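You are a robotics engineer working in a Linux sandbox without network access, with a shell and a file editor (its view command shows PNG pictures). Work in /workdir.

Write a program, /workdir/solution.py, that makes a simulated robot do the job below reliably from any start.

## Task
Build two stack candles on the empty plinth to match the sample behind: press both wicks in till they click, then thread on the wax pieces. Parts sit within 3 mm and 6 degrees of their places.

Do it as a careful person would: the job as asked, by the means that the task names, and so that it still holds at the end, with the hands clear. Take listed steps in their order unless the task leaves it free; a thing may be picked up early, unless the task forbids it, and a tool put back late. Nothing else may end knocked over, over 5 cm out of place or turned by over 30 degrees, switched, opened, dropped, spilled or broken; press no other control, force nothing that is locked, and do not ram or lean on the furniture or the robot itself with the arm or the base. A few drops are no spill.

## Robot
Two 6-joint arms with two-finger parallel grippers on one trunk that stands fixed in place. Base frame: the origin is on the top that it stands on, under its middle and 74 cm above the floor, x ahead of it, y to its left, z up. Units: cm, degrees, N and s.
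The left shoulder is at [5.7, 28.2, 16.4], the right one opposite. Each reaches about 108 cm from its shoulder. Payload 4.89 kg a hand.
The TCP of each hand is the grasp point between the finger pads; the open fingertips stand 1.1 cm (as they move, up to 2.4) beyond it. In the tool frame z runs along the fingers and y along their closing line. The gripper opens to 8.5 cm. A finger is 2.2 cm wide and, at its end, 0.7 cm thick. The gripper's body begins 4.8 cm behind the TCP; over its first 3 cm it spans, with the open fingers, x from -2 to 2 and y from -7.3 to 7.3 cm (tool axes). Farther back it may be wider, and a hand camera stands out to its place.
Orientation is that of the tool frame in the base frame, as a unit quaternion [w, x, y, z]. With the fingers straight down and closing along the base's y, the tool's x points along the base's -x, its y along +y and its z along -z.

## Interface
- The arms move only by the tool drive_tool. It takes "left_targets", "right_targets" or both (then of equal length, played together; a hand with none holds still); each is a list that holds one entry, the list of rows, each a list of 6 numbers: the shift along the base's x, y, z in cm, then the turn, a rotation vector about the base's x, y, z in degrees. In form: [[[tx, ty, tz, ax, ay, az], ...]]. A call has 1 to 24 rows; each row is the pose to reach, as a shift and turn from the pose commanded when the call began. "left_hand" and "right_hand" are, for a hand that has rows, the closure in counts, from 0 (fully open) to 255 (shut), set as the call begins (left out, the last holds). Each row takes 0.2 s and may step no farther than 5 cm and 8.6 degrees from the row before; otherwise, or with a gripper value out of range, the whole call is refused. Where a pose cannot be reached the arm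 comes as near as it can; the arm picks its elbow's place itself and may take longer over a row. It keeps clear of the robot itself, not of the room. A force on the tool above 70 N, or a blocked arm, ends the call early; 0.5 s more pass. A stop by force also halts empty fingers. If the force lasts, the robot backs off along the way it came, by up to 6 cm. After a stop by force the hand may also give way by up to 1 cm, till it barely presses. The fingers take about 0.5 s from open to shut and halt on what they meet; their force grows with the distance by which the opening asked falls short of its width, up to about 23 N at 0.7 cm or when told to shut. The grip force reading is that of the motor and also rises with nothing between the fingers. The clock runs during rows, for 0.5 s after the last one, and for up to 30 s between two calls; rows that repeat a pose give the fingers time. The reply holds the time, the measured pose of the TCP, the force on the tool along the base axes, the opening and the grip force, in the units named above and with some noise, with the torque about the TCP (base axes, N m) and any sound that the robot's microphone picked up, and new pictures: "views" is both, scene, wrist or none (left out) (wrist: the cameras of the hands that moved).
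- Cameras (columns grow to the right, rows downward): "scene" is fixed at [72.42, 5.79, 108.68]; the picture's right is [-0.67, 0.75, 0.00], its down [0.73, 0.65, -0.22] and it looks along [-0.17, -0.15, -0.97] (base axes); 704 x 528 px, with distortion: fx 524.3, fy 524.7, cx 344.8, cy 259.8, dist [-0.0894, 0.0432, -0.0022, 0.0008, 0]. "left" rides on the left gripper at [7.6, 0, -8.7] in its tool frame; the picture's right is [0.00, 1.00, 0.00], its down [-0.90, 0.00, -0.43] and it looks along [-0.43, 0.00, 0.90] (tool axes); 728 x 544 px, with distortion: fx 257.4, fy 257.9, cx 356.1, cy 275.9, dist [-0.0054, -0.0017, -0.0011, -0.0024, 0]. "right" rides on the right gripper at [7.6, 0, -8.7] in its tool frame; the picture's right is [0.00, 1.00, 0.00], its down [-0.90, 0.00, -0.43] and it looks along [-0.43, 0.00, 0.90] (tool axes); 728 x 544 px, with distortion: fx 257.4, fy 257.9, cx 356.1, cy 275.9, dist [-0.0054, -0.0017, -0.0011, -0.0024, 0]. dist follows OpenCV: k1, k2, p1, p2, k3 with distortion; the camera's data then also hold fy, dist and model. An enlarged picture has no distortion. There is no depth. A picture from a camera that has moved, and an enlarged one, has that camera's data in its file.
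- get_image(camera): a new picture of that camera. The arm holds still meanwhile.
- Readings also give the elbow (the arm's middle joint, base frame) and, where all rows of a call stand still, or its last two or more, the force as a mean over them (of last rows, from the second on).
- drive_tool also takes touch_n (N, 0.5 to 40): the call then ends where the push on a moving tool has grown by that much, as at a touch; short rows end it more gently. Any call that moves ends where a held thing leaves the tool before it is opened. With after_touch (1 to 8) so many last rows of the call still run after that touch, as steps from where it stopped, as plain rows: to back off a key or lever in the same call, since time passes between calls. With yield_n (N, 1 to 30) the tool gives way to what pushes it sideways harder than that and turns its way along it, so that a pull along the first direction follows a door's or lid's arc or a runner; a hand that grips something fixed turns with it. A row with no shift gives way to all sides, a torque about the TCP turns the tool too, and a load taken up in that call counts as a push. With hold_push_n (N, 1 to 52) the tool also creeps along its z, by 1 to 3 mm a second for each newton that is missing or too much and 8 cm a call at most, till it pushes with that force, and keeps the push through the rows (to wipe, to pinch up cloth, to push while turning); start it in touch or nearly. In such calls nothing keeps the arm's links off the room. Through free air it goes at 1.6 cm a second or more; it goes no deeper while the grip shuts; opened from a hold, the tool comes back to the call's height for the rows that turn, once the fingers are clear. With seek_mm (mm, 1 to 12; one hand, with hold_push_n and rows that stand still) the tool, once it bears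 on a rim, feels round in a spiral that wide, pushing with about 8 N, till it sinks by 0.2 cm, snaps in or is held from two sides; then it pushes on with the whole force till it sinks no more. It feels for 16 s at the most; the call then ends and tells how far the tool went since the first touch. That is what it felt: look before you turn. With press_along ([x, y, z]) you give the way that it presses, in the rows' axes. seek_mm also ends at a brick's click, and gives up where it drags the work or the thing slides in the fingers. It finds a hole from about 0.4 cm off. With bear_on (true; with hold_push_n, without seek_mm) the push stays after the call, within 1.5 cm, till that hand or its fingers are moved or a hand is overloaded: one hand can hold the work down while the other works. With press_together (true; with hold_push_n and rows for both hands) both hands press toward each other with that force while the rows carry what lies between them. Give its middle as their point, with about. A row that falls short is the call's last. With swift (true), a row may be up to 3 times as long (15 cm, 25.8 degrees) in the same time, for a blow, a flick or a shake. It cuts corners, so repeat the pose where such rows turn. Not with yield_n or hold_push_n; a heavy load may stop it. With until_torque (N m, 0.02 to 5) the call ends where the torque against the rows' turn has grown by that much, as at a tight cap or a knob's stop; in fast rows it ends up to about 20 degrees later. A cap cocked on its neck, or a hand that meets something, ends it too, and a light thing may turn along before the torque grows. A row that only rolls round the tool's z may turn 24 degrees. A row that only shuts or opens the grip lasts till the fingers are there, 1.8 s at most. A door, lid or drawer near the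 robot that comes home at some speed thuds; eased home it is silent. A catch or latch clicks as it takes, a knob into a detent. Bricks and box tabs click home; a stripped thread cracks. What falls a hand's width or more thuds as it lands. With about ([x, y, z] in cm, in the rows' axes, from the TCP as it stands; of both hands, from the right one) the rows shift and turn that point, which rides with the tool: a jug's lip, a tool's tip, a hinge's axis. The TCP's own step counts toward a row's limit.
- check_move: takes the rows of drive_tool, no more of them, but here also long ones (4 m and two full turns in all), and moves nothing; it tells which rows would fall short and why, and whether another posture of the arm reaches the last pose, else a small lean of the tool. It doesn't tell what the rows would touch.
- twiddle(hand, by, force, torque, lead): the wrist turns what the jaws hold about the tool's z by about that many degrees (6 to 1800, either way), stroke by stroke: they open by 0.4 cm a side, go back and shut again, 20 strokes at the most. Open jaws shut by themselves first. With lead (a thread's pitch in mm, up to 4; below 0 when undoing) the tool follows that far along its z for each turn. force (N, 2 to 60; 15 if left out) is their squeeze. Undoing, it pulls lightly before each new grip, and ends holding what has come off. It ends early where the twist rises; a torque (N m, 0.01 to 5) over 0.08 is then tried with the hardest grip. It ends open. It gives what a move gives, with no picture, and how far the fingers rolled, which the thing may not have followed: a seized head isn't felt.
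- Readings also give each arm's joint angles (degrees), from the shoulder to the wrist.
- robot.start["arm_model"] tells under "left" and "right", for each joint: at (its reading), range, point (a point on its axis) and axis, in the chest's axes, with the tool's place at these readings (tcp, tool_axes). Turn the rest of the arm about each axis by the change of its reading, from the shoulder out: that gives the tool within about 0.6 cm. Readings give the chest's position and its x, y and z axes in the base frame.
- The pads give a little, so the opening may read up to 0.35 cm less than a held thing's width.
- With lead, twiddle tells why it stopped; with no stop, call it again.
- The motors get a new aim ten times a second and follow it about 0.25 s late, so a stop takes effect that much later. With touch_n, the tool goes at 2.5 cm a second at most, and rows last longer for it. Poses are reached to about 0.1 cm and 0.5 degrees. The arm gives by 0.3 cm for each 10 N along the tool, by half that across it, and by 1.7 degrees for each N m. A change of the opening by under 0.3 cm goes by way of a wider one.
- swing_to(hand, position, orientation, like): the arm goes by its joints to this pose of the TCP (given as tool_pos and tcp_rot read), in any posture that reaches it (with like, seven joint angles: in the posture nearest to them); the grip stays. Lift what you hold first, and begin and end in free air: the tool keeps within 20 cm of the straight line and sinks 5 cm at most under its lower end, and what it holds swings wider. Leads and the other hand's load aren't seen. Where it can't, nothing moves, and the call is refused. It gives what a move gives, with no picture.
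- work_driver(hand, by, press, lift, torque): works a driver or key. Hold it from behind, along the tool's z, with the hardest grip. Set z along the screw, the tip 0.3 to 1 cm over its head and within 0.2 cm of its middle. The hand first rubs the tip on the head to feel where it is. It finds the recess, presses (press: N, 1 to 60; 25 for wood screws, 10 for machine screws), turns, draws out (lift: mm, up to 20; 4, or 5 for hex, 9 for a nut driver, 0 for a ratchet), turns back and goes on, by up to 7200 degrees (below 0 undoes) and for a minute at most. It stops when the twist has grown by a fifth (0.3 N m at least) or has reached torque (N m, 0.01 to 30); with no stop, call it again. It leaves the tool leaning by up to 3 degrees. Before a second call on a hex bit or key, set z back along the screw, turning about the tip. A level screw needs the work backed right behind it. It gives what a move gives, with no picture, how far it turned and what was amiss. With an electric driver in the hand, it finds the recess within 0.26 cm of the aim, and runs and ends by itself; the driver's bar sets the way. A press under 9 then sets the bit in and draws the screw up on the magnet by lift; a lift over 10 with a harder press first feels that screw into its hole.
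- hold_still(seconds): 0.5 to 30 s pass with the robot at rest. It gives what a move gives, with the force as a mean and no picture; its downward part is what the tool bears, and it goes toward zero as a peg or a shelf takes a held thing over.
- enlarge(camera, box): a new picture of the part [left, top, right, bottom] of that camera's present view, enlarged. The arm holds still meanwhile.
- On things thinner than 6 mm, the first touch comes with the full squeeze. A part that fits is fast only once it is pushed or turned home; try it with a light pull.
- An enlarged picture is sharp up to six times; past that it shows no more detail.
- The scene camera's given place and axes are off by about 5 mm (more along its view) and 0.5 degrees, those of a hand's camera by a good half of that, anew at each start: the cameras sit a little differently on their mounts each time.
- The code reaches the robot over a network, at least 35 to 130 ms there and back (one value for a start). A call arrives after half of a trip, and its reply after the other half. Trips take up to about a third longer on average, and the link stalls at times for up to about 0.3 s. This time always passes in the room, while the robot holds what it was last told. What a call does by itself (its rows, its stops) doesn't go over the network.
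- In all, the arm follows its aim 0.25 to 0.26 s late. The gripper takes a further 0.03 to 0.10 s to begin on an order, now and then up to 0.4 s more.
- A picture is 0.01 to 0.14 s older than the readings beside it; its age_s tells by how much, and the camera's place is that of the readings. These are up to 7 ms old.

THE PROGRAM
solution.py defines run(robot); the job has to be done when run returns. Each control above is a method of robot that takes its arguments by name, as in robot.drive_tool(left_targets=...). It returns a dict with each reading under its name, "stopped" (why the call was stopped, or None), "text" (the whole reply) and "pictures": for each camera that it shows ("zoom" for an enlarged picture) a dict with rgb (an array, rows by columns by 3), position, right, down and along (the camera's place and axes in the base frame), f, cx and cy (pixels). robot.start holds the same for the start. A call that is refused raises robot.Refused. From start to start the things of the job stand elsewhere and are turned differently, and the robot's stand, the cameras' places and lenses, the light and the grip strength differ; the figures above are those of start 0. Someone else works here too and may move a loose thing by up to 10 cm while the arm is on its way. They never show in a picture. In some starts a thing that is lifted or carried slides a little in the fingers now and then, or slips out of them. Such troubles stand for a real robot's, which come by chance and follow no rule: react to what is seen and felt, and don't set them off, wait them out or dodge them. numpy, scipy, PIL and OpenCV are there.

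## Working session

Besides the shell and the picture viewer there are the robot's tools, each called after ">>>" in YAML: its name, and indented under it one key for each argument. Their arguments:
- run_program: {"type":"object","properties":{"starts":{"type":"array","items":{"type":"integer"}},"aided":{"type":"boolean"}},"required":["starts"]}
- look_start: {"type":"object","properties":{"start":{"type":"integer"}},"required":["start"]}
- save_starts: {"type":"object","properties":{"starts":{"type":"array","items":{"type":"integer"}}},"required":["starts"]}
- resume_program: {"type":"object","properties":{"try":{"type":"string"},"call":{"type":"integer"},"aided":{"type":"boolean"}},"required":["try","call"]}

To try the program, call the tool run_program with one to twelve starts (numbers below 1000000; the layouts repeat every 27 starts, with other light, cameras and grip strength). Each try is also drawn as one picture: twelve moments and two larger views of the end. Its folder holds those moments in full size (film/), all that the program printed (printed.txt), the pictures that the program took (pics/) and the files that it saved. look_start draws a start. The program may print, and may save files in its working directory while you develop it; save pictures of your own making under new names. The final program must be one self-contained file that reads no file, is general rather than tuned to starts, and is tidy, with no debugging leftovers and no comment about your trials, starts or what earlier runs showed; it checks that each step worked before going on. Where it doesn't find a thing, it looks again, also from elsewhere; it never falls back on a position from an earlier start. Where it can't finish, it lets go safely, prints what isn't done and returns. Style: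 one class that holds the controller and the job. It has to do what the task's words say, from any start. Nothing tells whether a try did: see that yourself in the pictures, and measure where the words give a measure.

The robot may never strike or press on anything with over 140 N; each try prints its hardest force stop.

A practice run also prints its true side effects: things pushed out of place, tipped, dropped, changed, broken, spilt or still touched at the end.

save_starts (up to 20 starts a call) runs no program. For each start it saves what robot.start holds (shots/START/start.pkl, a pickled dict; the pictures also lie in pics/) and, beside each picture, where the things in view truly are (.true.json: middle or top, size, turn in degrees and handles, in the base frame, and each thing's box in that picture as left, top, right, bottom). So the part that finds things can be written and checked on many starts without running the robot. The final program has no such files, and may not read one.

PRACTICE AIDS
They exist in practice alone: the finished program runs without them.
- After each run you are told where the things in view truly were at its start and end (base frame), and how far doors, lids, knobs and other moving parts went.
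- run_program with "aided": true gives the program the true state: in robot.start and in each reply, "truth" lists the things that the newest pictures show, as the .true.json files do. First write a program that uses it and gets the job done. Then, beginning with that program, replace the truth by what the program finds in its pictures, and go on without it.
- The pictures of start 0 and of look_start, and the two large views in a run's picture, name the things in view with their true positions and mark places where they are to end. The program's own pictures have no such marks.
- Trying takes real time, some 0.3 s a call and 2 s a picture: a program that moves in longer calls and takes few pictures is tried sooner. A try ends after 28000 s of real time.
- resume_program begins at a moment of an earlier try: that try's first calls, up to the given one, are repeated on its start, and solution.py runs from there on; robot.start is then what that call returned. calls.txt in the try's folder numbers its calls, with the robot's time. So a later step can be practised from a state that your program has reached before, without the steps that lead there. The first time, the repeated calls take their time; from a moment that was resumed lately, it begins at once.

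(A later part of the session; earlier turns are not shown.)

```bash
cd /workdir && ls && wc -l src/*.py && cat src/0_head.py src/1_init.py src/2_vision.py
```

```text
__pycache__
base.py
build.sh
col.py
col2.py
data.py
dev.py
ed.py
exp.py
mont.py
pics
runs
shots
solution.py
src
start0
survey.py
t1.py
t14.py
t16.py
t_T.py
t_bore.py
t_dbg.py
t_dome.py
t_find.py
t_hold.py
t_pics.py
t_pl.py
t_plan.py
t_pop.py
t_runs.py
t_tab.py
td.py
tp.py
tv.py
tv2.py
  165 src/0_head.py
   52 src/1_init.py
  184 src/2_vision.py
  202 src/3_find.py
  146 src/4_arm.py
   66 src/5_move.py
  438 src/6_job.py
 1253 total
"""Build two stack candles like the sample: click both wicks into the plinth, then thread on the wax.

Every part is gripped with the hand tilted and its camera on top. The wick then passes in
front of the camera, and a piece can be guided all the way down to its seat.
A hand's pose is (x, y, z, heading, tilt). Units: cm, degrees, N.
"""
import heapq
import re
from itertools import islice, starmap
from types import SimpleNamespace

import cv2
import numpy as np
from scipy.optimize import least_squares, linear_sum_assignment
from scipy.spatial.transform import Rotation

# The sample's two candles from the foot up.
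CANDLES = (
    ("green disc", "pink ball", "yellow spindle", "purple drum", "orange cone", "cream dome"),
    ("orange drum", "pink spindle", "blue disc", "green cone", "yellow ball", "purple dome"),
)
# Outlines as (radius, height) from the foot up; for the wick, its stud and flange.
PROFILES = {
    "disc": ((2.42, 0), (2.73, 0.35), (2.73, 1.25), (2.42, 1.6)),
    "ball": ((1.23, 0), (1.72, 0.5), (2.01, 1.1), (2.1, 1.7), (2.01, 2.3), (1.72, 2.9), (1.23, 3.4)),
    "spindle": ((1.15, 0), (2.52, 0.78), (2.52, 1.62), (1.15, 2.4)),
    "drum": ((1.68, 0), (1.81, 0.25), (1.81, 2.55), (1.68, 2.8)),
    "cone": ((2.1, 0), (2.21, 0.1), (2.21, 0.85), (1.1, 2.8)),
    "dome": ((1.48, 0), (1.58, 0.1), (1.58, 0.9), (1.45, 1.4), (1.05, 1.8), (0.55, 2.0)),
    "wick": ((1.0, 0), (1.87, 0.8), (1.87, 1.7)),
}
ONE_WAY_UP = ("cone", "dome", "wick")
WICK_LENGTH, ROD_RADIUS, STUD_LENGTH = 18.1, 0.165, 0.8
MOUTH_RADIUS = 0.55
TOP_RIMS = {"cone": (0.28, 1.1), "dome": (0.28,)}  # the radii of the edges on tops that have no such mouth
# The leans at which a toppled part comes to rest.
RESTING_LEANS = {"disc": (90,), "ball": (60, 90), "spindle": (90,), "drum": (90,),
                 "cone": (120, 180), "dome": (100, 180), "wick": (41, 96)}
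PLINTH = (10.0, 4.5, 2.0)  # half length, half width, height
SOCKET_OFFSET, SOCKET_RADIUS, SOCKET_BEVEL = 5.0, 1.03, 0.14
SAMPLE_STAND = (11.5, 5.5, 5.0)
SEAT, WICK_TOP = 2.9, 19.3  # heights of a clicked wick's flange and tip
# Colours as log(red / green) and log(blue / green), less those of the table.
TONES = {
    "table": (0.0, 0.0), "grey": (-0.16, 0.21), "cream": (-0.11, 0.08), "pink": (0.33, 0.31),
    "orange": (0.35, -0.38), "yellow": (0.05, -0.62), "green": (-0.45, -0.09),
    "blue": (-0.44, 0.49), "purple": (0.06, 0.61),
}
LABELS = {name: number for number, name in enumerate(TONES)}

SIDES = {"left": 1, "right": -1}
UP = np.array([0.0, 0.0, 1.0])
RIGHT_SHOULDER = np.array([6.0, -42.0, 16.4])  # on the axis of the arm's base
UPPER_ARM, FOREARM = 42.5, 39.2
# The arms' bases and the post between them, as prisms: centre, half size, rounding.
ROBOT_STAND = (((6, 42, 0), (8, 8, 12), 8), ((6, -42, 0), (8, 8, 12), 8),
               ((0, 0, 0), (6.5, 6.5, 13), 6.5), ((-9, 0, 0), (8, 4, 90), 3))
WALL_GAP = 10.0
TILT = 50.0  # of the hand that holds a part upright
SEATING_TILTS = (47.0, 62.0)  # less, and the camera meets the wick; more, and the hand meets the plinth
TABLE_TILTS = (-40.0, 62.0)  # at which hand and camera stay clear of the table
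FLIP_TILTS = (-62.0, 70.0)  # the same with the fingertips a little above the table, to turn a part over
PAD_HALF_WIDTH = 1.1
LIFT, STAND_OFF, CRUISE = 6.0, 8.0, 22.5
RUN_UP = np.array([(1, 1, 0.6), (0, 0, 0.6), (0, 0, 0.3), (0, 0, 0)])
YIELD = 4.0
SQUEEZE = 1.2  # by how much the opening asked falls short of a part's width
ENTRY, SLIDE = 1.2, 8.5  # a piece is let go with so much wick in it at least, and so far to slide at most
DETOUR = ((-12, -12, 3, -30, -25), (12, 12, 28, 30, 8))  # the range of a winding route's offsets
CAMERA, CAMERA_VIEW = np.array([7.6, 0, -8.7]), np.array([-0.43, 0, 0.9])  # in the tool frame
# Poses of the left hand; those of the right hand are their mirror images.
SURVEY = ((49, 28.6, 39.6, 180, 22), (49.9, 16.5, 37.9, 225, 45))
PARKED = (48, 30, 55, 180, 10)
WORK_SPOT = np.array([44.0, 0, 0])  # both hands reach it easily
SEARCH_POINTS = np.array([(0, 0, 0), (38, 0, 0), (-38, 0, 0), (0, 20, 0), (0, -20, 0)])  # in the table's frame
CLOSE_UP = [236, 212, 476, 392]  # the part of a hand's picture round the finger pads


def unit(vector):
    return vector / np.maximum(np.linalg.norm(vector, axis=-1, keepdims=True), 1e-9)


def level(heading):
    """The level unit vector of a heading."""
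    angle = np.radians(heading)
    return np.stack([np.cos(angle), np.sin(angle), np.zeros_like(angle)], -1)


def heading_of(vector):
    return np.degrees(np.arctan2(vector[1], vector[0]))


def angle_between(heading, other):
    return abs((heading - other + 180) % 360 - 180)


def other_hand(hand):
    return "left" if hand == "right" else "right"


def mirrored(pose, hand):
    """A pose of the left hand, for either hand."""
    return np.array(pose, float) * [1, SIDES[hand], 1, SIDES[hand], 1] + [0, 0, 0, 360 * (hand == "right"), 0]


def raised(pose, height):
    return pose + [0, 0, height, 0, 0]


def merit_of(room):
    """What room to spare is worth: the first centimetre much, the fourth little."""
    return -4 * np.exp(-room)


def tool_axes(poses):
    """The tool's axes, as columns, at one pose or many."""
    ahead, tilt = level(poses[..., 3]), np.radians(poses[..., 4:])
    x = np.cos(tilt) * ahead + np.sin(tilt) * UP
    z = np.sin(tilt) * ahead - np.cos(tilt) * UP
    return np.stack([x, np.cross(z, x), z], -1)


def drawn_back(pose):
    return pose - np.r_[STAND_OFF * tool_axes(pose)[:, 2], 0, 0]


def turned(heading):
    """The axes of an upright thing whose x axis has a heading."""
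    return Rotation.from_euler("z", heading, degrees=True).as_matrix()


def leaning(heading, lean):
    """The axes of an upright thing after it has leant over toward a heading."""
    return Rotation.from_rotvec(level(heading + 90) * lean, degrees=True).as_matrix()


def lean_of(axes):
    return np.degrees(np.arccos(np.clip(axes[2, 2], -1, 1)))


def fingertip(opening):
    """How far the fingertips stand beyond the TCP."""
    return np.sqrt(5.7 ** 2 - (opening / 2 - 0.5) ** 2) - 3.19


def circle(count):
    return level(np.arange(count) * 360 / count)


def grid(x_range, y_range):
    """Points on the table, half a centimetre apart."""
    return np.stack(np.meshgrid(np.arange(*x_range, 0.5), np.arange(*y_range, 0.5), 0.0, indexing="ij"), -1)[:, :, 0]


def prism_gap(local, half, rounding):
    """Distance of points from a box whose upright edges are rounded; below zero inside it."""
    beyond = np.abs(local) - half
    x, y = beyond[..., 0] + rounding, beyond[..., 1] + rounding
    side = np.hypot(x.clip(0), y.clip(0)) - rounding
    return np.hypot(side.clip(0), beyond[..., 2].clip(0)) + np.maximum(side, beyond[..., 2]).clip(None, 0)


TABLE = grid((-20, 100), (-80, 80))


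class CandleBuilder:
    """Sees the parts with the hand cameras, moves the arms among them and builds the candles."""

    def __init__(self, robot):
        self.robot = robot
        self.readings = dict(robot.start)
        self.aims = {hand: self.tool(hand) for hand in SIDES}
        self.table_tone = {}
        self.mounts = {hand: np.zeros(6) for hand in SIDES}
        self.candles = [[self.part("yellow wick"), *map(self.part, names)] for names in CANDLES]
        self.parts = self.candles[0] + self.candles[1]
        self.table = self.plinth = self.stand = None
        self.sample_parts = []
        self.load = None
        self.chance = np.random.default_rng(0)
        self.tries = []  # hands and poses used so far for the present part
        self.clicked = [False, False]
        self.number = 0  # of the candle being worked on

    @staticmethod
    def part(name):
        """A wax piece or a wick. Its origin is the middle of its foot, its z axis runs along the bore or rod."""
        colour, shape = name.split()
        radii, heights = np.transpose(PROFILES[shape])
        return SimpleNamespace(
            name="wick" if shape == "wick" else name, colour=colour, shape=shape, radius=radii.max(), height=heights[-1],
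            waist=heights[radii == radii.max()].mean(), origin=None, axes=np.eye(3), placed=False)

    def ask(self, control, **arguments):
        """Call a control and keep its readings. A wick snaps as it clicks home and pops as it comes loose."""
        try:
            reply = getattr(self.robot, control)(**arguments)
        except self.robot.Refused as refusal:
            raise RuntimeError(f"the robot refused a call: {refusal}") from None
        self.readings.update(reply)
        for sound in re.findall("snap|click|pop", str(reply.get("heard"))):
            self.clicked[self.number] = sound != "pop"
        return reply

    def tool(self, hand):
        """The measured position and axes of a hand's tool."""
        w, x, y, z = self.readings[f"{hand}_tcp_rot"]
        return np.array(self.readings[f"{hand}_tool_pos"], float), Rotation.from_quat([x, y, z, w]).as_matrix()

    def pose(self, hand):
        position, axes = self.tool(hand)
        heading = heading_of(axes[:, 1]) + 90
        return np.r_[position, heading, np.degrees(np.arctan2(axes[:, 2] @ level(heading), -axes[2, 2]))]

    def opening(self, hand):
        return self.readings[f"{hand}_grip_width"]

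    # ---- Pictures ----

    def photo(self, hand, box=None):
        """A new view from a hand's camera, whole or enlarged."""
        if box is None:
            return self.view(hand, self.ask("get_image", camera=hand)["pictures"][hand])
        return self.view(hand, self.ask("enlarge", camera=hand, box=box)["pictures"]["zoom"])

    def view(self, hand, picture):
        """A picture without distortion, with its camera and the colour label of each pixel."""
        rgb = np.asarray(picture["rgb"], np.float32)
        focal = np.array([picture["f"], picture.get("fy", picture["f"])], float)
        centre = np.array([picture["cx"], picture["cy"]], float)
        if picture.get("dist") is not None:
            matrix = np.array([[focal[0], 0, centre[0]], [0, focal[1], centre[1]], [0, 0, 1]])
            maps = cv2.initUndistortRectifyMap(
                matrix, np.array(picture["dist"], float), None, matrix, rgb.shape[1::-1], cv2.CV_32FC1)
            rgb = cv2.remap(rgb, *maps, cv2.INTER_CUBIC, borderMode=cv2.BORDER_REPLICATE).clip(0, 255)
        view = SimpleNamespace(
            hand=hand, rgb=rgb, focal=focal, centre=centre, tool=self.tool(hand),
            given=(np.array(picture["position"], float),
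                   np.array([picture[axis] for axis in ("right", "down", "along")], float)))
        self.mount(view)
        self.label_colours(view)
        spheres = self.hand_spheres(hand)
        spheres = spheres[spheres[:, 2] > -8]
        view.free = self.blot(view, np.ones_like(view.light), view.tool[0] + spheres[:, :3] @ view.tool[1].T, spheres[:, 3])
        return view

    def label_colours(self, view):
        """Give a view its colour labels, its brightness relative to the table and its thin pale streaks."""
        red, green, blue = cv2.split(np.log(cv2.GaussianBlur(view.rgb, (3, 3), 0.6) + 3))
        thin = cv2.morphologyEx(blue, cv2.MORPH_TOPHAT, np.ones((7, 7)))
        red, blue, light = red - green, blue - green, (red + green + blue) / 3
        if view.hand not in self.table_tone:
            # Of all that fills much of the middle of the first view, the table is warmest in colour.
            pixels = self.project(view, grid((10, 50), (-35, 35)))[0]
            tones = np.array([self.sample(image, pixels).ravel() for image in (red, blue, light)])
            warmth = tones[0] - tones[1]
            self.table_tone[view.hand] = np.median(tones[:, abs(warmth - np.percentile(warmth, 80)) < 0.12], 1)
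        table_red, table_blue, table_light = self.table_tone[view.hand]
        distances = [(red - table_red - r) ** 2 + (blue - table_blue - b) ** 2 for r, b in TONES.values()]
        view.label = np.argmin(distances, 0).astype(np.uint8)
        table = light[view.label == LABELS["table"]]
        view.light = light - (np.median(table) if table.size > 5000 else table_light)
        view.label[(view.label == LABELS["cream"]) & (view.light < -0.2)] = LABELS["grey"]
        view.streaks = cv2.dilate((thin * (view.label <= LABELS["cream"]) / 0.25).clip(0, 1), np.ones((3, 3)))

    def mount(self, view):
        """Put the view's camera where the calibration says that it truly sits."""
        shift, turn = self.mounts[view.hand].reshape(2, 3) @ view.tool[1].T
        view.origin = view.given[0] + shift
        view.axes = view.given[1] @ Rotation.from_rotvec(turn).as_matrix().T

    @staticmethod
    def project(view, points):
        """Pixels of points, and how many pixels a centimetre takes there."""
        local = (points - view.origin) @ view.axes.T
        depth = np.maximum(local[..., 2:], 0.5)
        return local[..., :2] / depth * view.focal + view.centre, view.focal[0] / depth[..., 0]

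    @staticmethod
    def sample(image, pixels):
        """An image's values at a 2D array of pixels; zero outside it."""
        return cv2.remap(image, pixels.clip(-9, 9999).astype(np.float32), None, cv2.INTER_LINEAR)

    def blot(self, view, image, centres, radii):
        """Clear an image where spheres show in it."""
        for centre, radius in zip(centres, radii):
            pixel, scale = self.project(view, centre)
            if view.focal[0] / scale > 2 * radius:
                cv2.circle(image, tuple(pixel.astype(int)), int(1.15 * radius * scale) + 1, 0, -1)
        return image

    # ---- Fitting models to pictures ----

    @staticmethod
    def model(points=(), colour=None, holes=(), rod=()):
        """What shows of a thing: a coloured convex body, holes (centre, radius, facing), a rod."""
        return SimpleNamespace(points=np.array(points), colour=colour, holes=holes, rod=np.array(rod))

    def model_of(self, part):
        points = np.concatenate([radius * circle(48) + height * UP for radius, height in PROFILES[part.shape]])
        if part.shape == "wick":
            return self.model(points, part.colour, rod=np.linspace(3, WICK_LENGTH - 1, 24))
        top = TOP_RIMS.get(part.shape, (MOUTH_RADIUS,))
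        return self.model(points, part.colour, [(0 * UP, MOUTH_RADIUS, -1)] + [(part.height * UP, rim, 1) for rim in top])

    def features(self, view, model, origin, axes):
        """Points on the edges of a model as a view would show it, with their normals in the picture."""
        if len(model.points):
            points = origin + model.points @ axes.T
            pixels = self.project(view, points)[0]
            hull = cv2.convexHull(pixels.astype(np.float32), returnPoints=False)[:, 0]
            hull = np.r_[hull, hull[0]]
            sides = np.diff(pixels[hull], axis=0)
            run = np.r_[0, np.cumsum(np.linalg.norm(sides, axis=1))]
            stops = (np.arange(48) + 0.5) / 48 * run[-1]
            normals = unit(sides[np.searchsorted(run, stops).clip(1) - 1]) @ [[0, -1], [1, 0]]
            yield "outline", np.stack([np.interp(stops, run, row) for row in points[hull].T], 1), normals
        for centre, radius, facing in model.holes:
            centre = origin + axes @ centre
            if facing * unit(view.origin - centre) @ axes[:, 2] > 0.4:
                points = centre + radius * circle(24) @ axes.T
                pixels, scale = self.project(view, points)
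                along = unit(np.roll(pixels, -1, 0) - np.roll(pixels, 1, 0))
                if radius * scale[0] > 2.5:
                    yield "hole", points, -facing * along @ [[0, -1], [1, 0]]
        if len(model.rod):
            points = origin + model.rod[:, None] * axes[:, 2]
            along = unit(self.project(view, points + 0.1 * axes[:, 2])[0] - self.project(view, points)[0])
            yield "rod", points, along @ [[0, -1], [1, 0]]

    def edges(self, view, kind, colour, points, normals, reach):
        """For each point, how many pixels along its normal the edge truly lies, and if there is one."""
        pixels, scale = self.project(view, points)
        span = int(2 * min(reach * np.median(scale), 60)) + 4
        half_rod = np.clip(np.round(2 * ROD_RADIUS * scale), 2, 40).astype(int) if kind == "rod" else 0
        pad = int(np.max(half_rod)) + 5
        steps = np.arange(-span - pad, span + pad + 1) / 2
        line = pixels[:, None] + normals[:, None] * steps[:, None]
        rgb = cv2.GaussianBlur(self.sample(view.rgb, line), (5, 1), 1.0)
        slope = np.gradient(rgb, axis=1) * 2
        strength = np.linalg.norm(slope, axis=2)
        rows, middle = np.arange(len(points))[:, None], np.arange(pad, pad + 2 * span + 1)
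        label = cv2.remap(view.label, line.clip(-9, 9999).astype(np.float32), None, cv2.INTER_NEAREST)
        if kind == "outline":
            own = cv2.blur((label == LABELS[colour]).astype(np.float32), (3, 1))
            strength, gate = strength[:, middle], own[:, middle - 4] * (1.1 - own[:, middle + 4])
        elif kind == "hole":
            strength = np.maximum(slope.mean(2), -0.5 * slope.mean(2))[:, middle] * 4
            gate = np.ones_like(strength)
        else:
            strength = np.sqrt(strength[rows, middle - half_rod[:, None]] * strength[rows, middle + half_rod[:, None]])
            gate = (label[:, middle] <= LABELS["cream"]) * (rgb[:, middle, 2] > 70) * 1.0
        score = strength * cv2.dilate(gate, np.ones((1, 3)))
        best = score[:, 1:-1].argmax(1)[:, None] + 1
        before, peak, after = (strength[rows, best + step][:, 0] for step in (-1, 0, 1))
        fine = np.clip((after - before) / np.maximum(2 * (2 * peak - before - after), 1e-6), -1, 1)
        return (best[:, 0] + fine - span) / 2, score[rows, best][:, 0] > 4

    def fit(self, model, origin, axes, views, shift, turn=0.0, reach=(0.6, 0.3, 0.15, 0.1), frame=np.eye(3)):
        """Move a model till its edges lie on those in the views.

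        shift and turn tell how far off the given pose may be, along and about the frame's axes.
        The result holds the pose, and for each kind of edge the share that was matched.
        """
        slack = np.maximum(np.r_[np.broadcast_to(shift, 3), np.radians(np.broadcast_to(turn, 3))], 1e-5)
        frame = np.kron(np.eye(2), frame)
        prior = frame / slack ** 2 @ frame.T
        pivot = model.points.mean(0) if len(model.points) else np.zeros(3)
        moved, shares = np.zeros(6), {}
        for distance in reach:
            rows, gaps, weights, sizes, kinds = [], [], [], [], []
            middle = origin + axes @ pivot
            for view in views:
                for kind, points, normals in self.features(view, model, origin, axes):
                    pixels, scale = self.project(view, points)
                    seen = self.sample(view.free, pixels[None])[0] > 0.9
                    if seen.sum() < 8:
                        continue
                    points, normals, pixels, scale = points[seen], normals[seen], pixels[seen], scale[seen]
                    gap, found = self.edges(view, kind, model.colour, points, normals, distance)
                    skew = ((pixels - view.centre) / view.focal * normals).sum(1)
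                    pull = np.c_[normals, -skew] @ view.axes * scale[:, None]
                    rows.append(np.c_[pull, np.cross(points - middle, pull)])
                    gaps.append(gap)
                    weights.append(found)
                    sizes.append(scale)
                    kinds += [kind] * len(gap)
            if not rows:
                break
            rows, gaps, found, scale = map(np.concatenate, (rows, gaps, weights, sizes))
            noise, step = 0.4 + 0.02 * scale, np.zeros(6)
            for tolerance in (noise + distance * scale, noise + 0.4 * distance * scale, noise + 0.2 * distance * scale):
                weight = found / (1 + ((gaps - rows @ step) / tolerance) ** 2) ** 2 / (2 * noise) ** 2
                step = np.linalg.solve(rows.T * weight @ rows + prior, rows.T * weight @ gaps - prior @ moved)
            moved += step
            axes = Rotation.from_rotvec(step[3:]).as_matrix() @ axes
            origin = middle + step[:3] - axes @ pivot
            match = found * np.exp(-((gaps - rows @ step) / (0.6 + 0.05 * scale)) ** 2)
            shares = {kind: match[np.array(kinds) == kind].sum() / (kinds.count(kind) + 4) for kind in set(kinds)}
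        return SimpleNamespace(origin=origin, axes=axes, **{"outline": 0.0, "hole": 0.0, "rod": 0.0, **shares})
```

```bash
cd /workdir && cat src/3_find.py
```

```text
    # ---- Finding things ----

    def overhead(self, views, images, height):
        """The mean of the views' images on a level plane, as a map of the table."""
        total, count = 0, 0.5
        for view, image in zip(views, images):
            pixels = self.project(view, TABLE + height * UP)[0]
            total = total + self.sample(np.float32(image) * view.free, pixels)
            count = count + self.sample(view.free, pixels)
        return total / count

    @staticmethod
    def best_placing(maps, masks_of):
        """Where, and how turned, a pattern of masks matches maps of the table best."""
        best = (-np.inf,)
        for heading in np.arange(0.0, 360, 5):
            axes = turned(heading)
            masks = masks_of(grid((-13, 13.1), (-13, 13.1)) @ axes)
            score = sum(cv2.filter2D(chart, -1, np.float32(mask / mask.sum())) for chart, mask in zip(maps, masks))
            if score.max() > best[0]:
                best = score.max(), TABLE.reshape(-1, 3)[score.argmax()], axes
        return best

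    def find_table(self, views):
        """Note the table's rectangle, with its x axis along the longer sides."""
        bare = self.overhead(views, [view.label == LABELS["table"] for view in views], 0) > 0.5
        bare = cv2.morphologyEx(np.uint8(bare), cv2.MORPH_OPEN, np.ones((13, 13)))
        if not bare.any():
            raise RuntimeError("the table is not in sight")
        centre, size, heading = cv2.minAreaRect(np.float32(TABLE[bare > 0][:, :2]))
        self.table = SimpleNamespace(origin=np.r_[centre, 0], axes=turned(heading + 90 * (size[1] > size[0])),
                                     half=np.array([max(size), min(size), np.inf]) / 2)

    def inset(self, points):
        """How far points lie inside the table's edges."""
        return -prism_gap((points - self.table.origin) @ self.table.axes, self.table.half, 0)

    def find_sample(self, views):
        """Note where the sample stands, if it is on the table."""
        candles = [list(map(self.part, names)) for names in CANDLES]
        maps = []
        for pieces in candles:
            heights = SAMPLE_STAND[2] + SEAT + np.cumsum([0] + [piece.height for piece in pieces])
            for piece, height in zip(pieces, heights):
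                piece.origin = height * UP
            maps.append(sum(self.overhead(views, [view.label == LABELS[piece.colour] for view in views],
                                          piece.origin[2]) for piece in pieces) / 12)
        places = np.outer([-1, 1], [SOCKET_OFFSET, 0, 0])
        score, origin, axes = self.best_placing(
            maps, lambda local: [np.linalg.norm(local - place, axis=-1) < 1.6 for place in places])
        if score > 0.25:
            self.stand = SimpleNamespace(origin=origin, axes=axes)
            self.sample_parts = []
            for pieces, place in zip(candles, places):
                wick = self.part("yellow wick")
                wick.origin = (SAMPLE_STAND[2] + SEAT - wick.height) * UP
                for part in [wick, *pieces]:
                    part.origin = part.origin + origin + axes @ place
                    self.sample_parts.append(part)
        return score

    def find_plinth(self, views):
        """Find the plinth, with its first socket on the side of the sample's first candle."""
        images = [(view.label == LABELS["grey"]) * np.sign(-0.1 - view.light) - (view.label == LABELS["table"])
                  for view in views]
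        dark = self.overhead(views, images, PLINTH[2] / 2)
        if self.stand:
            dark[prism_gap((TABLE - self.stand.origin) @ self.stand.axes, SAMPLE_STAND, 0) <= 0] = -0.5

        def masks_of(local):
            gap = prism_gap(local, PLINTH, 1.0)
            return gap < -0.3, abs(gap - 1.7) < 1

        corners = circle(24) + np.sign(level(np.arange(24) * 15 + 1.0)) * (np.array(PLINTH) - 1)
        holes = [(np.array([side * SOCKET_OFFSET, 0, PLINTH[2] - SOCKET_BEVEL]), SOCKET_RADIUS, 1)
                 for side, candle in zip((-1, 1), self.candles) if not candle[0].placed]
        model = self.model(np.r_[corners, corners + PLINTH[2] * UP], "grey", holes)
        for _ in range(4):
            score, origin, axes = self.best_placing([dark, -0.5 * dark], masks_of)
            plinth = self.fit(model, origin, axes, views, (1, 1, 0), (0, 0, 5), reach=(1, 0.6, 0.3, 0.15))
            plinth.score = score
            if score > 0.4 and (plinth.hole > 0.4 if holes else plinth.outline > 0.2):
                break
            dark[prism_gap((TABLE - origin) @ axes, PLINTH, 0) <= 0] = -0.5
        else:
            return False
        before = self.plinth or self.stand
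        if plinth.axes[:, 0] @ (before.axes[:, 0] if before else [0, 1, 0]) < 0:
            plinth.axes = plinth.axes * [-1, -1, 1]
        self.plinth = plinth
        for number, candle in enumerate(self.candles):
            for part in candle:
                if part.placed:
                    part.origin = self.socket(number) + part.origin[2] * UP
        return True

    def socket(self, number):
        """The point on the table under a socket."""
        return self.plinth.origin + (2 * number - 1) * SOCKET_OFFSET * self.plinth.axes[:, 0]

    def ground(self, point):
        """The height of what a part at this place would rest on."""
        local = (point * [1, 1, 0] - self.plinth.origin) @ self.plinth.axes
        return PLINTH[2] * (prism_gap(local, PLINTH, 1.0) < 0)

    def known_parts(self, but=()):
        return [part for part in self.parts + self.sample_parts
                if part.origin is not None and not any(part is other for other in but)]

    def spots(self, parts, views):
        """Places on the table that show the colour of these parts and that no other part accounts for."""
        others = [other for other in self.known_parts(parts) if other.colour == parts[0].colour]
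        centres = [other.origin + other.axes[:, 2] * other.height / 2 for other in others]
        images = [self.blot(view, np.float32(view.label == LABELS[parts[0].colour]), centres,
                            [other.radius + 0.2 for other in others]) for view in views]
        chart = self.overhead(views, images, 1.3) ** 2
        chart = cv2.GaussianBlur(chart, (0, 0), 2) - cv2.GaussianBlur(chart, (0, 0), 8)
        peaks = (chart == cv2.dilate(chart, np.ones((9, 9)))) & (chart > 0.04) & (self.inset(TABLE) > 0)
        return TABLE[peaks][np.argsort(-chart[peaks])[:len(parts) + 4]]

    def calibrate(self, views):
        """Find how the cameras sit on their mounts, so that all sightings of each piece agree."""
        sightings = []
        for colour in dict.fromkeys(part.colour for part in self.parts):
            parts = [part for part in self.parts if part.colour == colour and part.shape != "wick"]
            for spot in self.spots(parts, views):
                fits = [[self.fit(self.model_of(part), spot, np.eye(3), [view], (1, 1, 0)) for view in views]
                        for part in parts]
                best = np.argmax([sum(fit.outline for fit in row) for row in fits])
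                height, mark = parts[best].height / 2, len(sightings)
                for view, fit in zip(views, fits[best]):
                    if fit.outline > 0.55:
                        ray = unit((fit.origin + height * UP - view.origin) @ view.axes.T @ view.given[1])
                        sightings.append((view.hand == "left", mark, height, view.given[0], ray, view.tool[1]))
        if len(sightings) < 8:
            return
        left, mark, height, origin, ray, tool = map(np.array, zip(*sightings))
        mark = np.unique(mark, return_inverse=True)[1]
        weight = ray[:, 2] ** 2 / (0.015 + 0.001 * (origin[:, 2] - height))

        def misfit(mounts):
            own = np.where(left[:, None], mounts[:6], mounts[6:])
            start = origin + np.einsum("nij,nj->ni", tool, own[:, :3])
            way = ray + np.cross(np.einsum("nij,nj->ni", tool, own[:, 3:]), ray)
            spots = (start + way * ((height - start[:, 2]) / way[:, 2])[:, None]).T[:2]
            means = [np.bincount(mark, row * weight ** 2) / np.bincount(mark, weight ** 2) for row in spots]
            errors = (spots - np.array(means)[:, mark]) * weight
            return np.r_[errors.ravel(), mounts / np.tile(np.repeat([0.25, 0.005], 3), 2)]

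        mounts = least_squares(misfit, np.zeros(12), loss="soft_l1", x_scale="jac").x
        self.mounts = {"left": mounts[:6], "right": mounts[6:]}
        for view in views:
            self.mount(view)

    def resting(self, part, spot, views, tumbled):
        """The pose in which a part that rests at a spot fits the views best, with its score."""
        model = self.model_of(part)

        def laid(heading, lean):
            axes = leaning(heading, lean)
            height = self.ground(spot) - (model.points @ axes[2]).min()
            return (spot - axes[:, 2] * part.height / 2) * [1, 1, 0] + height * UP, axes

        poses = [(heading, lean) for lean in RESTING_LEANS[part.shape] * tumbled
                 for heading in np.arange(0.0, 360 if lean < 180 else 1, 1.5 if part.shape == "wick" else 45)]
        if tumbled and part.shape == "wick":
            rods = np.array([origin + model.rod[:, None] * axes[:, 2] for origin, axes in starmap(laid, poses)])
            streaks = sum(self.sample(view.streaks, self.project(view, rods)[0]).mean(1) for view in views)
            poses = [poses[streaks.argmax()]]
        fits = [self.fit(model, *laid(heading, lean), views, (1.5, 1.5, 0), np.multiply((0, 3, 25), lean % 180 > 0),
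                         (1.2, 0.8, 0.5, 0.3, 0.15, 0.1), turned(heading)) for heading, lean in [(0.0, 0), *poses]]
        for fit in fits:
            if part.shape == "wick":
                fit.score = min(fit.outline + 0.15, fit.rod + 0.1)
            else:
                fit.score = max(fit.outline, (fit.outline + fit.hole) / 2)
            if part.shape not in ONE_WAY_UP and lean_of(fit.axes) > 90:
                fit.origin, fit.axes = fit.origin + part.height * fit.axes[:, 2], fit.axes * [1, -1, -1]
        return max(fits, key=lambda fit: fit.score + 0.25 * fit.hole + 0.05 * (fit is fits[0]))

    def credit(self, part, fit, sought):
        """A fit's score; less if it lies far from where the part was last, none if it lies in another thing."""
        if self.gaps(fit.origin + fit.axes[:, 2] * part.height / 2, sought).min() < 0.3:
            return 0.0
        return fit.score - (0 if part.origin is None else np.linalg.norm(fit.origin - part.origin) / 200)

    def find_parts(self, parts, views, tumbled=False):
        """Note where these parts are, and return those that the views don't show."""
        missing, least = [], 0.3 if len(views) > 3 else 0.4
        for colour in dict.fromkeys(part.colour for part in parts):
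            alike = [part for part in parts if part.colour == colour]
            spots = self.spots(alike, views)
            fits = [[self.resting(part, spot, views, tumbled) for spot in spots] for part in alike]
            scores = np.array([[self.credit(part, fit, alike) for fit in row] + [least] * len(alike)
                               for part, row in zip(alike, fits)])
            for part, row, choice in zip(alike, fits, linear_sum_assignment(-scores)[1]):
                if choice < len(row):
                    part.origin, part.axes, part.fit = row[choice].origin, row[choice].axes, row[choice]
                else:
                    missing.append(part)
        return missing
```

```bash
cd /workdir && cat src/4_arm.py src/5_move.py
```

```text
    # ---- The arms among the things ----

    def hand_spheres(self, hand, opening=None):
        """The gripper and its camera as spheres in the tool frame: x, y, z, radius and the room to keep round it."""
        opening = self.opening(hand) if opening is None else opening
        half, tip = opening / 2, fingertip(opening)
        finger = [(x, half + 0.35, tip - back, 0.6, 0.1) for x in (-0.6, 0.6) for back in (0.5, 1.4, 2.3, 3.2)]
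        finger += [(0, half + 1.3, tip - 4.0, 1.1, 0.2), (0, half + 2.4, tip - 5.1, 1.3, 0.2),
                   (0, half / 2 + 4.1, tip / 2 - 6.8, 1.5, 0.3), (0, 5.6, -8.5, 1.8, 0.3), (0, 1.6, -6.9, 2.1, 0.3)]
        finger += [(x, y, z, 1.0, 0.2) for x in (-1.1, 1.1)
                   for y, z in np.linspace((half + 0.8, tip - 4.6), (1.3, -7.7), 4)[:3]]
        body = [(0, 0, z, 4.0, 0.8) for z in (-11, -14, -17, -20.5)]
        body += [(-4, 0, -10.4, 2.6, 0.5), (7.9, 0, -10.1, 2.2, 0.5), (5, 0, -13, 2.2, 0.5)]
        return np.r_[finger, np.multiply(finger, [1, -1, 1, 1, 1]), body]

    @staticmethod
    def arm_spheres(hand, poses):
        """Centres and radii of spheres along the arm at each pose, and the degrees left to a joint's limit."""
        mirror = np.array([1, -SIDES[hand], 1])
        axes = tool_axes(poses)
        x, z = axes[..., 0] * mirror, axes[..., 2] * mirror
        wrist = poses[:, :3] * mirror - 24.2 * z
        away = np.linalg.norm((wrist - RIGHT_SHOULDER)[:, :2], axis=1)
        pan = heading_of((wrist - RIGHT_SHOULDER).T) - np.degrees(np.arcsin(np.minimum(13.4 / away, 1)))
        out, across = level(pan), level(pan + 90)
        link = unit(np.cross(across, z))
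        forearm_end = wrist + 10 * link - 13.4 * across
        reach, rise = ((forearm_end - RIGHT_SHOULDER) * out).sum(1), forearm_end[:, 2] - RIGHT_SHOULDER[2]
        bend = np.arccos(np.clip((reach ** 2 + rise ** 2 - UPPER_ARM ** 2 - FOREARM ** 2) / (2 * UPPER_ARM * FOREARM), -1, 1))
        lift = np.arctan2(reach, rise) - np.arctan2(FOREARM * np.sin(bend), UPPER_ARM + FOREARM * np.cos(bend))
        flex = np.degrees(lift + bend - np.arctan2(link[:, 2], -(link * out).sum(1)))
        roll = np.degrees(np.arctan2((np.cross(link, x) * z).sum(1), (link * x).sum(1)))
        slack = np.min([150 - abs(pan), 4 * (away - 19), 85 - abs(np.degrees(lift)), np.degrees(bend) - 18,
                        155 - np.degrees(bend), flex + 55, 260 - flex, 166 - abs(roll)], 0)
        shoulder = np.broadcast_to(RIGHT_SHOULDER, wrist.shape)
        elbow = shoulder + UPPER_ARM * (np.sin(lift)[:, None] * out + np.cos(lift)[:, None] * UP)
        limbs = ((shoulder, shoulder + 14.5 * across, 4, 6.5), (shoulder + 13.8 * across, elbow + 13.8 * across, 8, 5.0),
                 (elbow + 14.5 * across, elbow, 3, 6.5), (elbow, forearm_end, 8, 4.4),
                 (forearm_end, wrist + 10 * link, 3, 4.5), (wrist + 11 * link, wrist, 3, 4.5))
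        centres = np.concatenate([np.linspace(start, end, count, axis=1) for start, end, count, _ in limbs], 1)
        return centres * mirror, np.concatenate([[radius] * count for *_, count, radius in limbs]), slack

    def prisms(self, but=()):
        """All that stands on the table, as prisms: centres, axes, half sizes and roundings."""
        prisms = [(np.array(centre), np.eye(3), half, rounding) for centre, half, rounding in ROBOT_STAND]
        if self.plinth and not any(other is self.plinth for other in but):
            prisms.append((self.plinth.origin, self.plinth.axes, PLINTH, 1.0))
        if self.stand:
            prisms.append((self.stand.origin, self.stand.axes, np.add(SAMPLE_STAND, [0, 0, PLINTH[2]]), 0.0))
        for part in self.known_parts(but):
            bodies = [(part.radius, part.height)] + [(0.4, WICK_LENGTH)] * (part.shape == "wick")
            prisms += [(part.origin + part.axes[:, 2] * height / 2, part.axes, (radius, radius, height / 2), radius)
                       for radius, height in bodies]
        return [np.array(column, np.float32) for column in zip(*prisms)]

    def gaps(self, points, but=()):
        """The distance of each point from each thing on the table, save those in but."""
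        middles, axes, halves, roundings = self.prisms(but)
        local = (np.float32(points) @ np.hstack(axes)).reshape(*points.shape[:-1], -1, 3)
        return prism_gap(local - np.einsum("pi,pij->pj", middles, axes), halves, roundings)

    def room(self, hand, poses, opening=None, but=(), load=None):
        """How many centimetres each sphere of the arm has to spare at each pose; below zero where it can't be.

        The other arm is taken to be parked. The things in but are left out.
        load is a part in the hand, with its pose in the tool frame.
        """
        own = self.hand_spheres(hand, opening)
        hand_count = len(own)
        if load:
            own = np.r_[own, self.load_spheres(load)]
        held = poses[:, None, :3] + own[:, :3] @ tool_axes(poses).transpose(0, 2, 1)
        arm, arm_radii, slack = self.arm_spheres(hand, poses)
        centres = np.float32(np.concatenate([held, arm], 1))
        radii = np.r_[own[:, 3] + own[:, 4], arm_radii + 1.0]
        gaps = self.gaps(centres, but)
        own_base = list(SIDES).index(hand)
        gaps[:, len(own):len(own) + 12, own_base] = np.inf
        gaps = gaps.min(2)
        bulky = np.r_[np.flatnonzero(own[:hand_count, 3] > 1.7), len(own):centres.shape[1]]
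        gaps[:, bulky] = np.minimum(gaps[:, bulky], centres[:, bulky, 2] + 1)
        # A wall may stand a little beyond either end of the table, or behind the robot.
        to_end = self.table.half[0] - abs((centres - self.table.origin) @ self.table.axes[:, 0])
        gaps = np.minimum(gaps, np.minimum(to_end, centres[..., 0] + 10) + WALL_GAP)
        parked = mirrored(PARKED, other_hand(hand))
        other_arm, other_radii, _ = self.arm_spheres(other_hand(hand), parked[None])
        other_grip = parked[:3] - np.outer([3, 12], tool_axes(parked)[:, 2])
        apart = np.linalg.norm(centres[:, bulky, None] - np.r_[other_arm[0], other_grip], axis=3)
        gaps[:, bulky] = np.minimum(gaps[:, bulky], (apart - np.r_[other_radii + 3, 10, 12]).min(2))
        apart = np.linalg.norm(held[:, :, None] - arm[:, None, :22], axis=3) - arm_radii[:22]
        gaps[:, :len(own)] = np.minimum(gaps[:, :len(own)], apart.min(2))
        return np.c_[gaps - radii, slack / 5]

    @staticmethod
    def load_spheres(load):
        part = load.part
        spheres = [(*(part.radius - 0.9) * way + height * UP, 0.95, 0.2)
                   for way in circle(6) for height in (0.8, part.height - 0.8)]
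        if part.shape == "wick":
            spheres += [(0, 0, height, 0.7, 0.5) for height in np.arange(3, WICK_LENGTH, 1.5)]
        spheres = np.array(spheres)
        return np.c_[load.origin + spheres[:, :3] @ load.axes.T, spheres[:, 3:]]

    @staticmethod
    def steps(waypoints, length=2.0, angle=4.0):
        """Poses along straight lines through waypoints."""
        poses = [waypoints[0]]
        for start, end in zip(waypoints, waypoints[1:]):
            size = max(np.linalg.norm((end - start)[:3]) / length, np.linalg.norm((end - start)[3:]) / angle)
            poses += list(np.linspace(start, end, int(size) + 2)[1:])
        return np.array(poses)

    def routes(self, hand, goal, opening):
        """The waypoints of ways to a pose, the short ones with room to spare first."""
        start = self.pose(hand)
        plain, winding = [], []
        for laps in (-1, 0, 1):
            end = goal + [0, 0, 0, 360 * (laps + np.round((start[3] - goal[3]) / 360)), 0]
            for height in (0, 12, 18, 24, 30, 38, 46):
                first, last = (raised(pose, max(0, height - pose[2])) for pose in (start, end))
                plain.append([start, first, last, end])
                if height > 20:
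                    for y in (0, 15, 30):
                        middle = np.array([45, SIDES[hand] * y, height, (start[3] + end[3]) / 2, 20])
                        plain.append([start, first, middle, last, end])
                    plain.append([start, first, np.r_[first[:4], 10], np.r_[last[:4], 10], last, end])
            for _ in range(400):
                first, middle, last = np.linspace(start, end, 3) + self.chance.uniform(*DETOUR, (3, 5))
                winding.append([start, first, middle, last, end])
        least = np.minimum(self.room(hand, np.array([start, goal]), opening, load=self.load).min(0) - 0.2, 0)

        def clear(routes):
            paths = [self.steps(waypoints) for waypoints in routes]
            queue = sorted((len(poses), number, False) for number, poses in enumerate(paths))
            while queue:
                cost, number, rated = heapq.heappop(queue)
                if rated:
                    yield routes[number]
                elif self.arm_spheres(hand, paths[number])[2].min() > 5 * least[-1]:
                    room = self.room(hand, paths[number], opening, load=self.load)
                    cost += (np.maximum(3 - room.min(1), 0) ** 2).sum() + 3 * (paths[number][:, 2] < CRUISE).sum()
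                    if (room > least).all():
                        heapq.heappush(queue, (cost, number, True))

        for routes in (plain, winding):
            yield from islice(clear(routes), 12)
    # ---- Moving ----

    def rows(self, hand, poses):
        """Poses as shifts and turns from the commanded pose."""
        position, axes = self.aims[hand]
        turns = Rotation.from_matrix(tool_axes(poses) @ axes.T).as_rotvec(degrees=True)
        return np.c_[poses[:, :3] - position, turns]

    def drive(self, hand, rows, **options):
        """Play rows of shifts and turns. Returns whether a touch ended them."""
        stopped = self.ask("drive_tool", **{f"{hand}_targets": [rows.tolist()]}, **options)["stopped"]
        position = self.aims[hand][0] + rows[-1, :3]
        axes = Rotation.from_rotvec(rows[-1, 3:], degrees=True).as_matrix() @ self.aims[hand][1]
        shift = self.tool(hand)[0] - position
        turn = Rotation.from_matrix(self.tool(hand)[1] @ axes.T).as_rotvec()
        short = np.linalg.norm(shift) > 1 or np.linalg.norm(turn) > 0.05
        # The commanded pose can't be read, so the estimate of it is drawn toward the measured one.
        share = 1 if stopped or short else 0.25
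        self.aims[hand] = position + share * shift, Rotation.from_rotvec(share * turn).as_matrix() @ axes
        touched = bool(stopped) and "as was asked" in stopped
        if not touched and (stopped or short):
            raise RuntimeError(stopped or "the arm fell short of its aim")
        return touched

    def move(self, hand, *waypoints, **options):
        """Go along straight lines through poses. Returns whether a touch ended the move."""
        poses = [self.pose(hand)]
        poses[0][3] += 360 * np.round((waypoints[0][3] - poses[0][3]) / 360)
        for waypoint in waypoints:
            if len(poses) == 1 or abs(waypoint - poses[-1]).max() > 0.01:
                poses += [*self.steps([poses[-1], waypoint], 3.5, 6.5)[1:], waypoint]
        return any(self.drive(hand, self.rows(hand, np.array(poses[first:first + 20])), **options)
                   for first in range(1, len(poses), 20))

    def shift(self, hand, offset, step=2.0, **options):
        """Go straight by an offset, leaving all else as it is. Returns whether a touch ended the move."""
        count = min(int(np.linalg.norm(offset) / step) + 1, 24)
        return self.drive(hand, np.outer(np.arange(1, count + 1) / count, np.r_[offset, 0, 0, 0]), **options)

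    def lower(self, hand, height, step, **options):
        """Go straight down to a height, as a yielding tool does best. Returns whether a touch ended the move."""
        return self.shift(hand, (height - self.aims[hand][0][2]) * UP, step, yield_n=YIELD, **options)

    def grip(self, hand, opening, **options):
        self.shift(hand, np.zeros(3), **{f"{hand}_hand": int(np.clip(255 * (1 - opening / 8.5), 0, 255))}, **options)

    def travel(self, hand, goal, opening=None, alone=False):
        """Go to a pose round whatever stands in the way, with the other arm parked. Returns whether there is a way."""
        for waypoints in self.routes(hand, goal, opening):
            if not alone:
                self.park(other_hand(hand))
            rows = self.rows(hand, self.steps(waypoints, 25, 40)[1:25])
            if "fall short" not in self.ask("check_move", **{f"{hand}_targets": [rows.tolist()]})["text"]:
                if opening and abs(self.opening(hand) - opening) > 0.2:
                    self.grip(hand, opening)
                self.move(hand, *waypoints[1:])
                return True
        return False

    def park(self, hand):
        if not self.parked(hand) and not self.travel(hand, mirrored(PARKED, hand), alone=True):
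            raise RuntimeError(f"the {hand} arm has no clear way out")

    def parked(self, hand):
        return np.linalg.norm(self.pose(hand)[:3] - mirrored(PARKED, hand)[:3]) < 2
```

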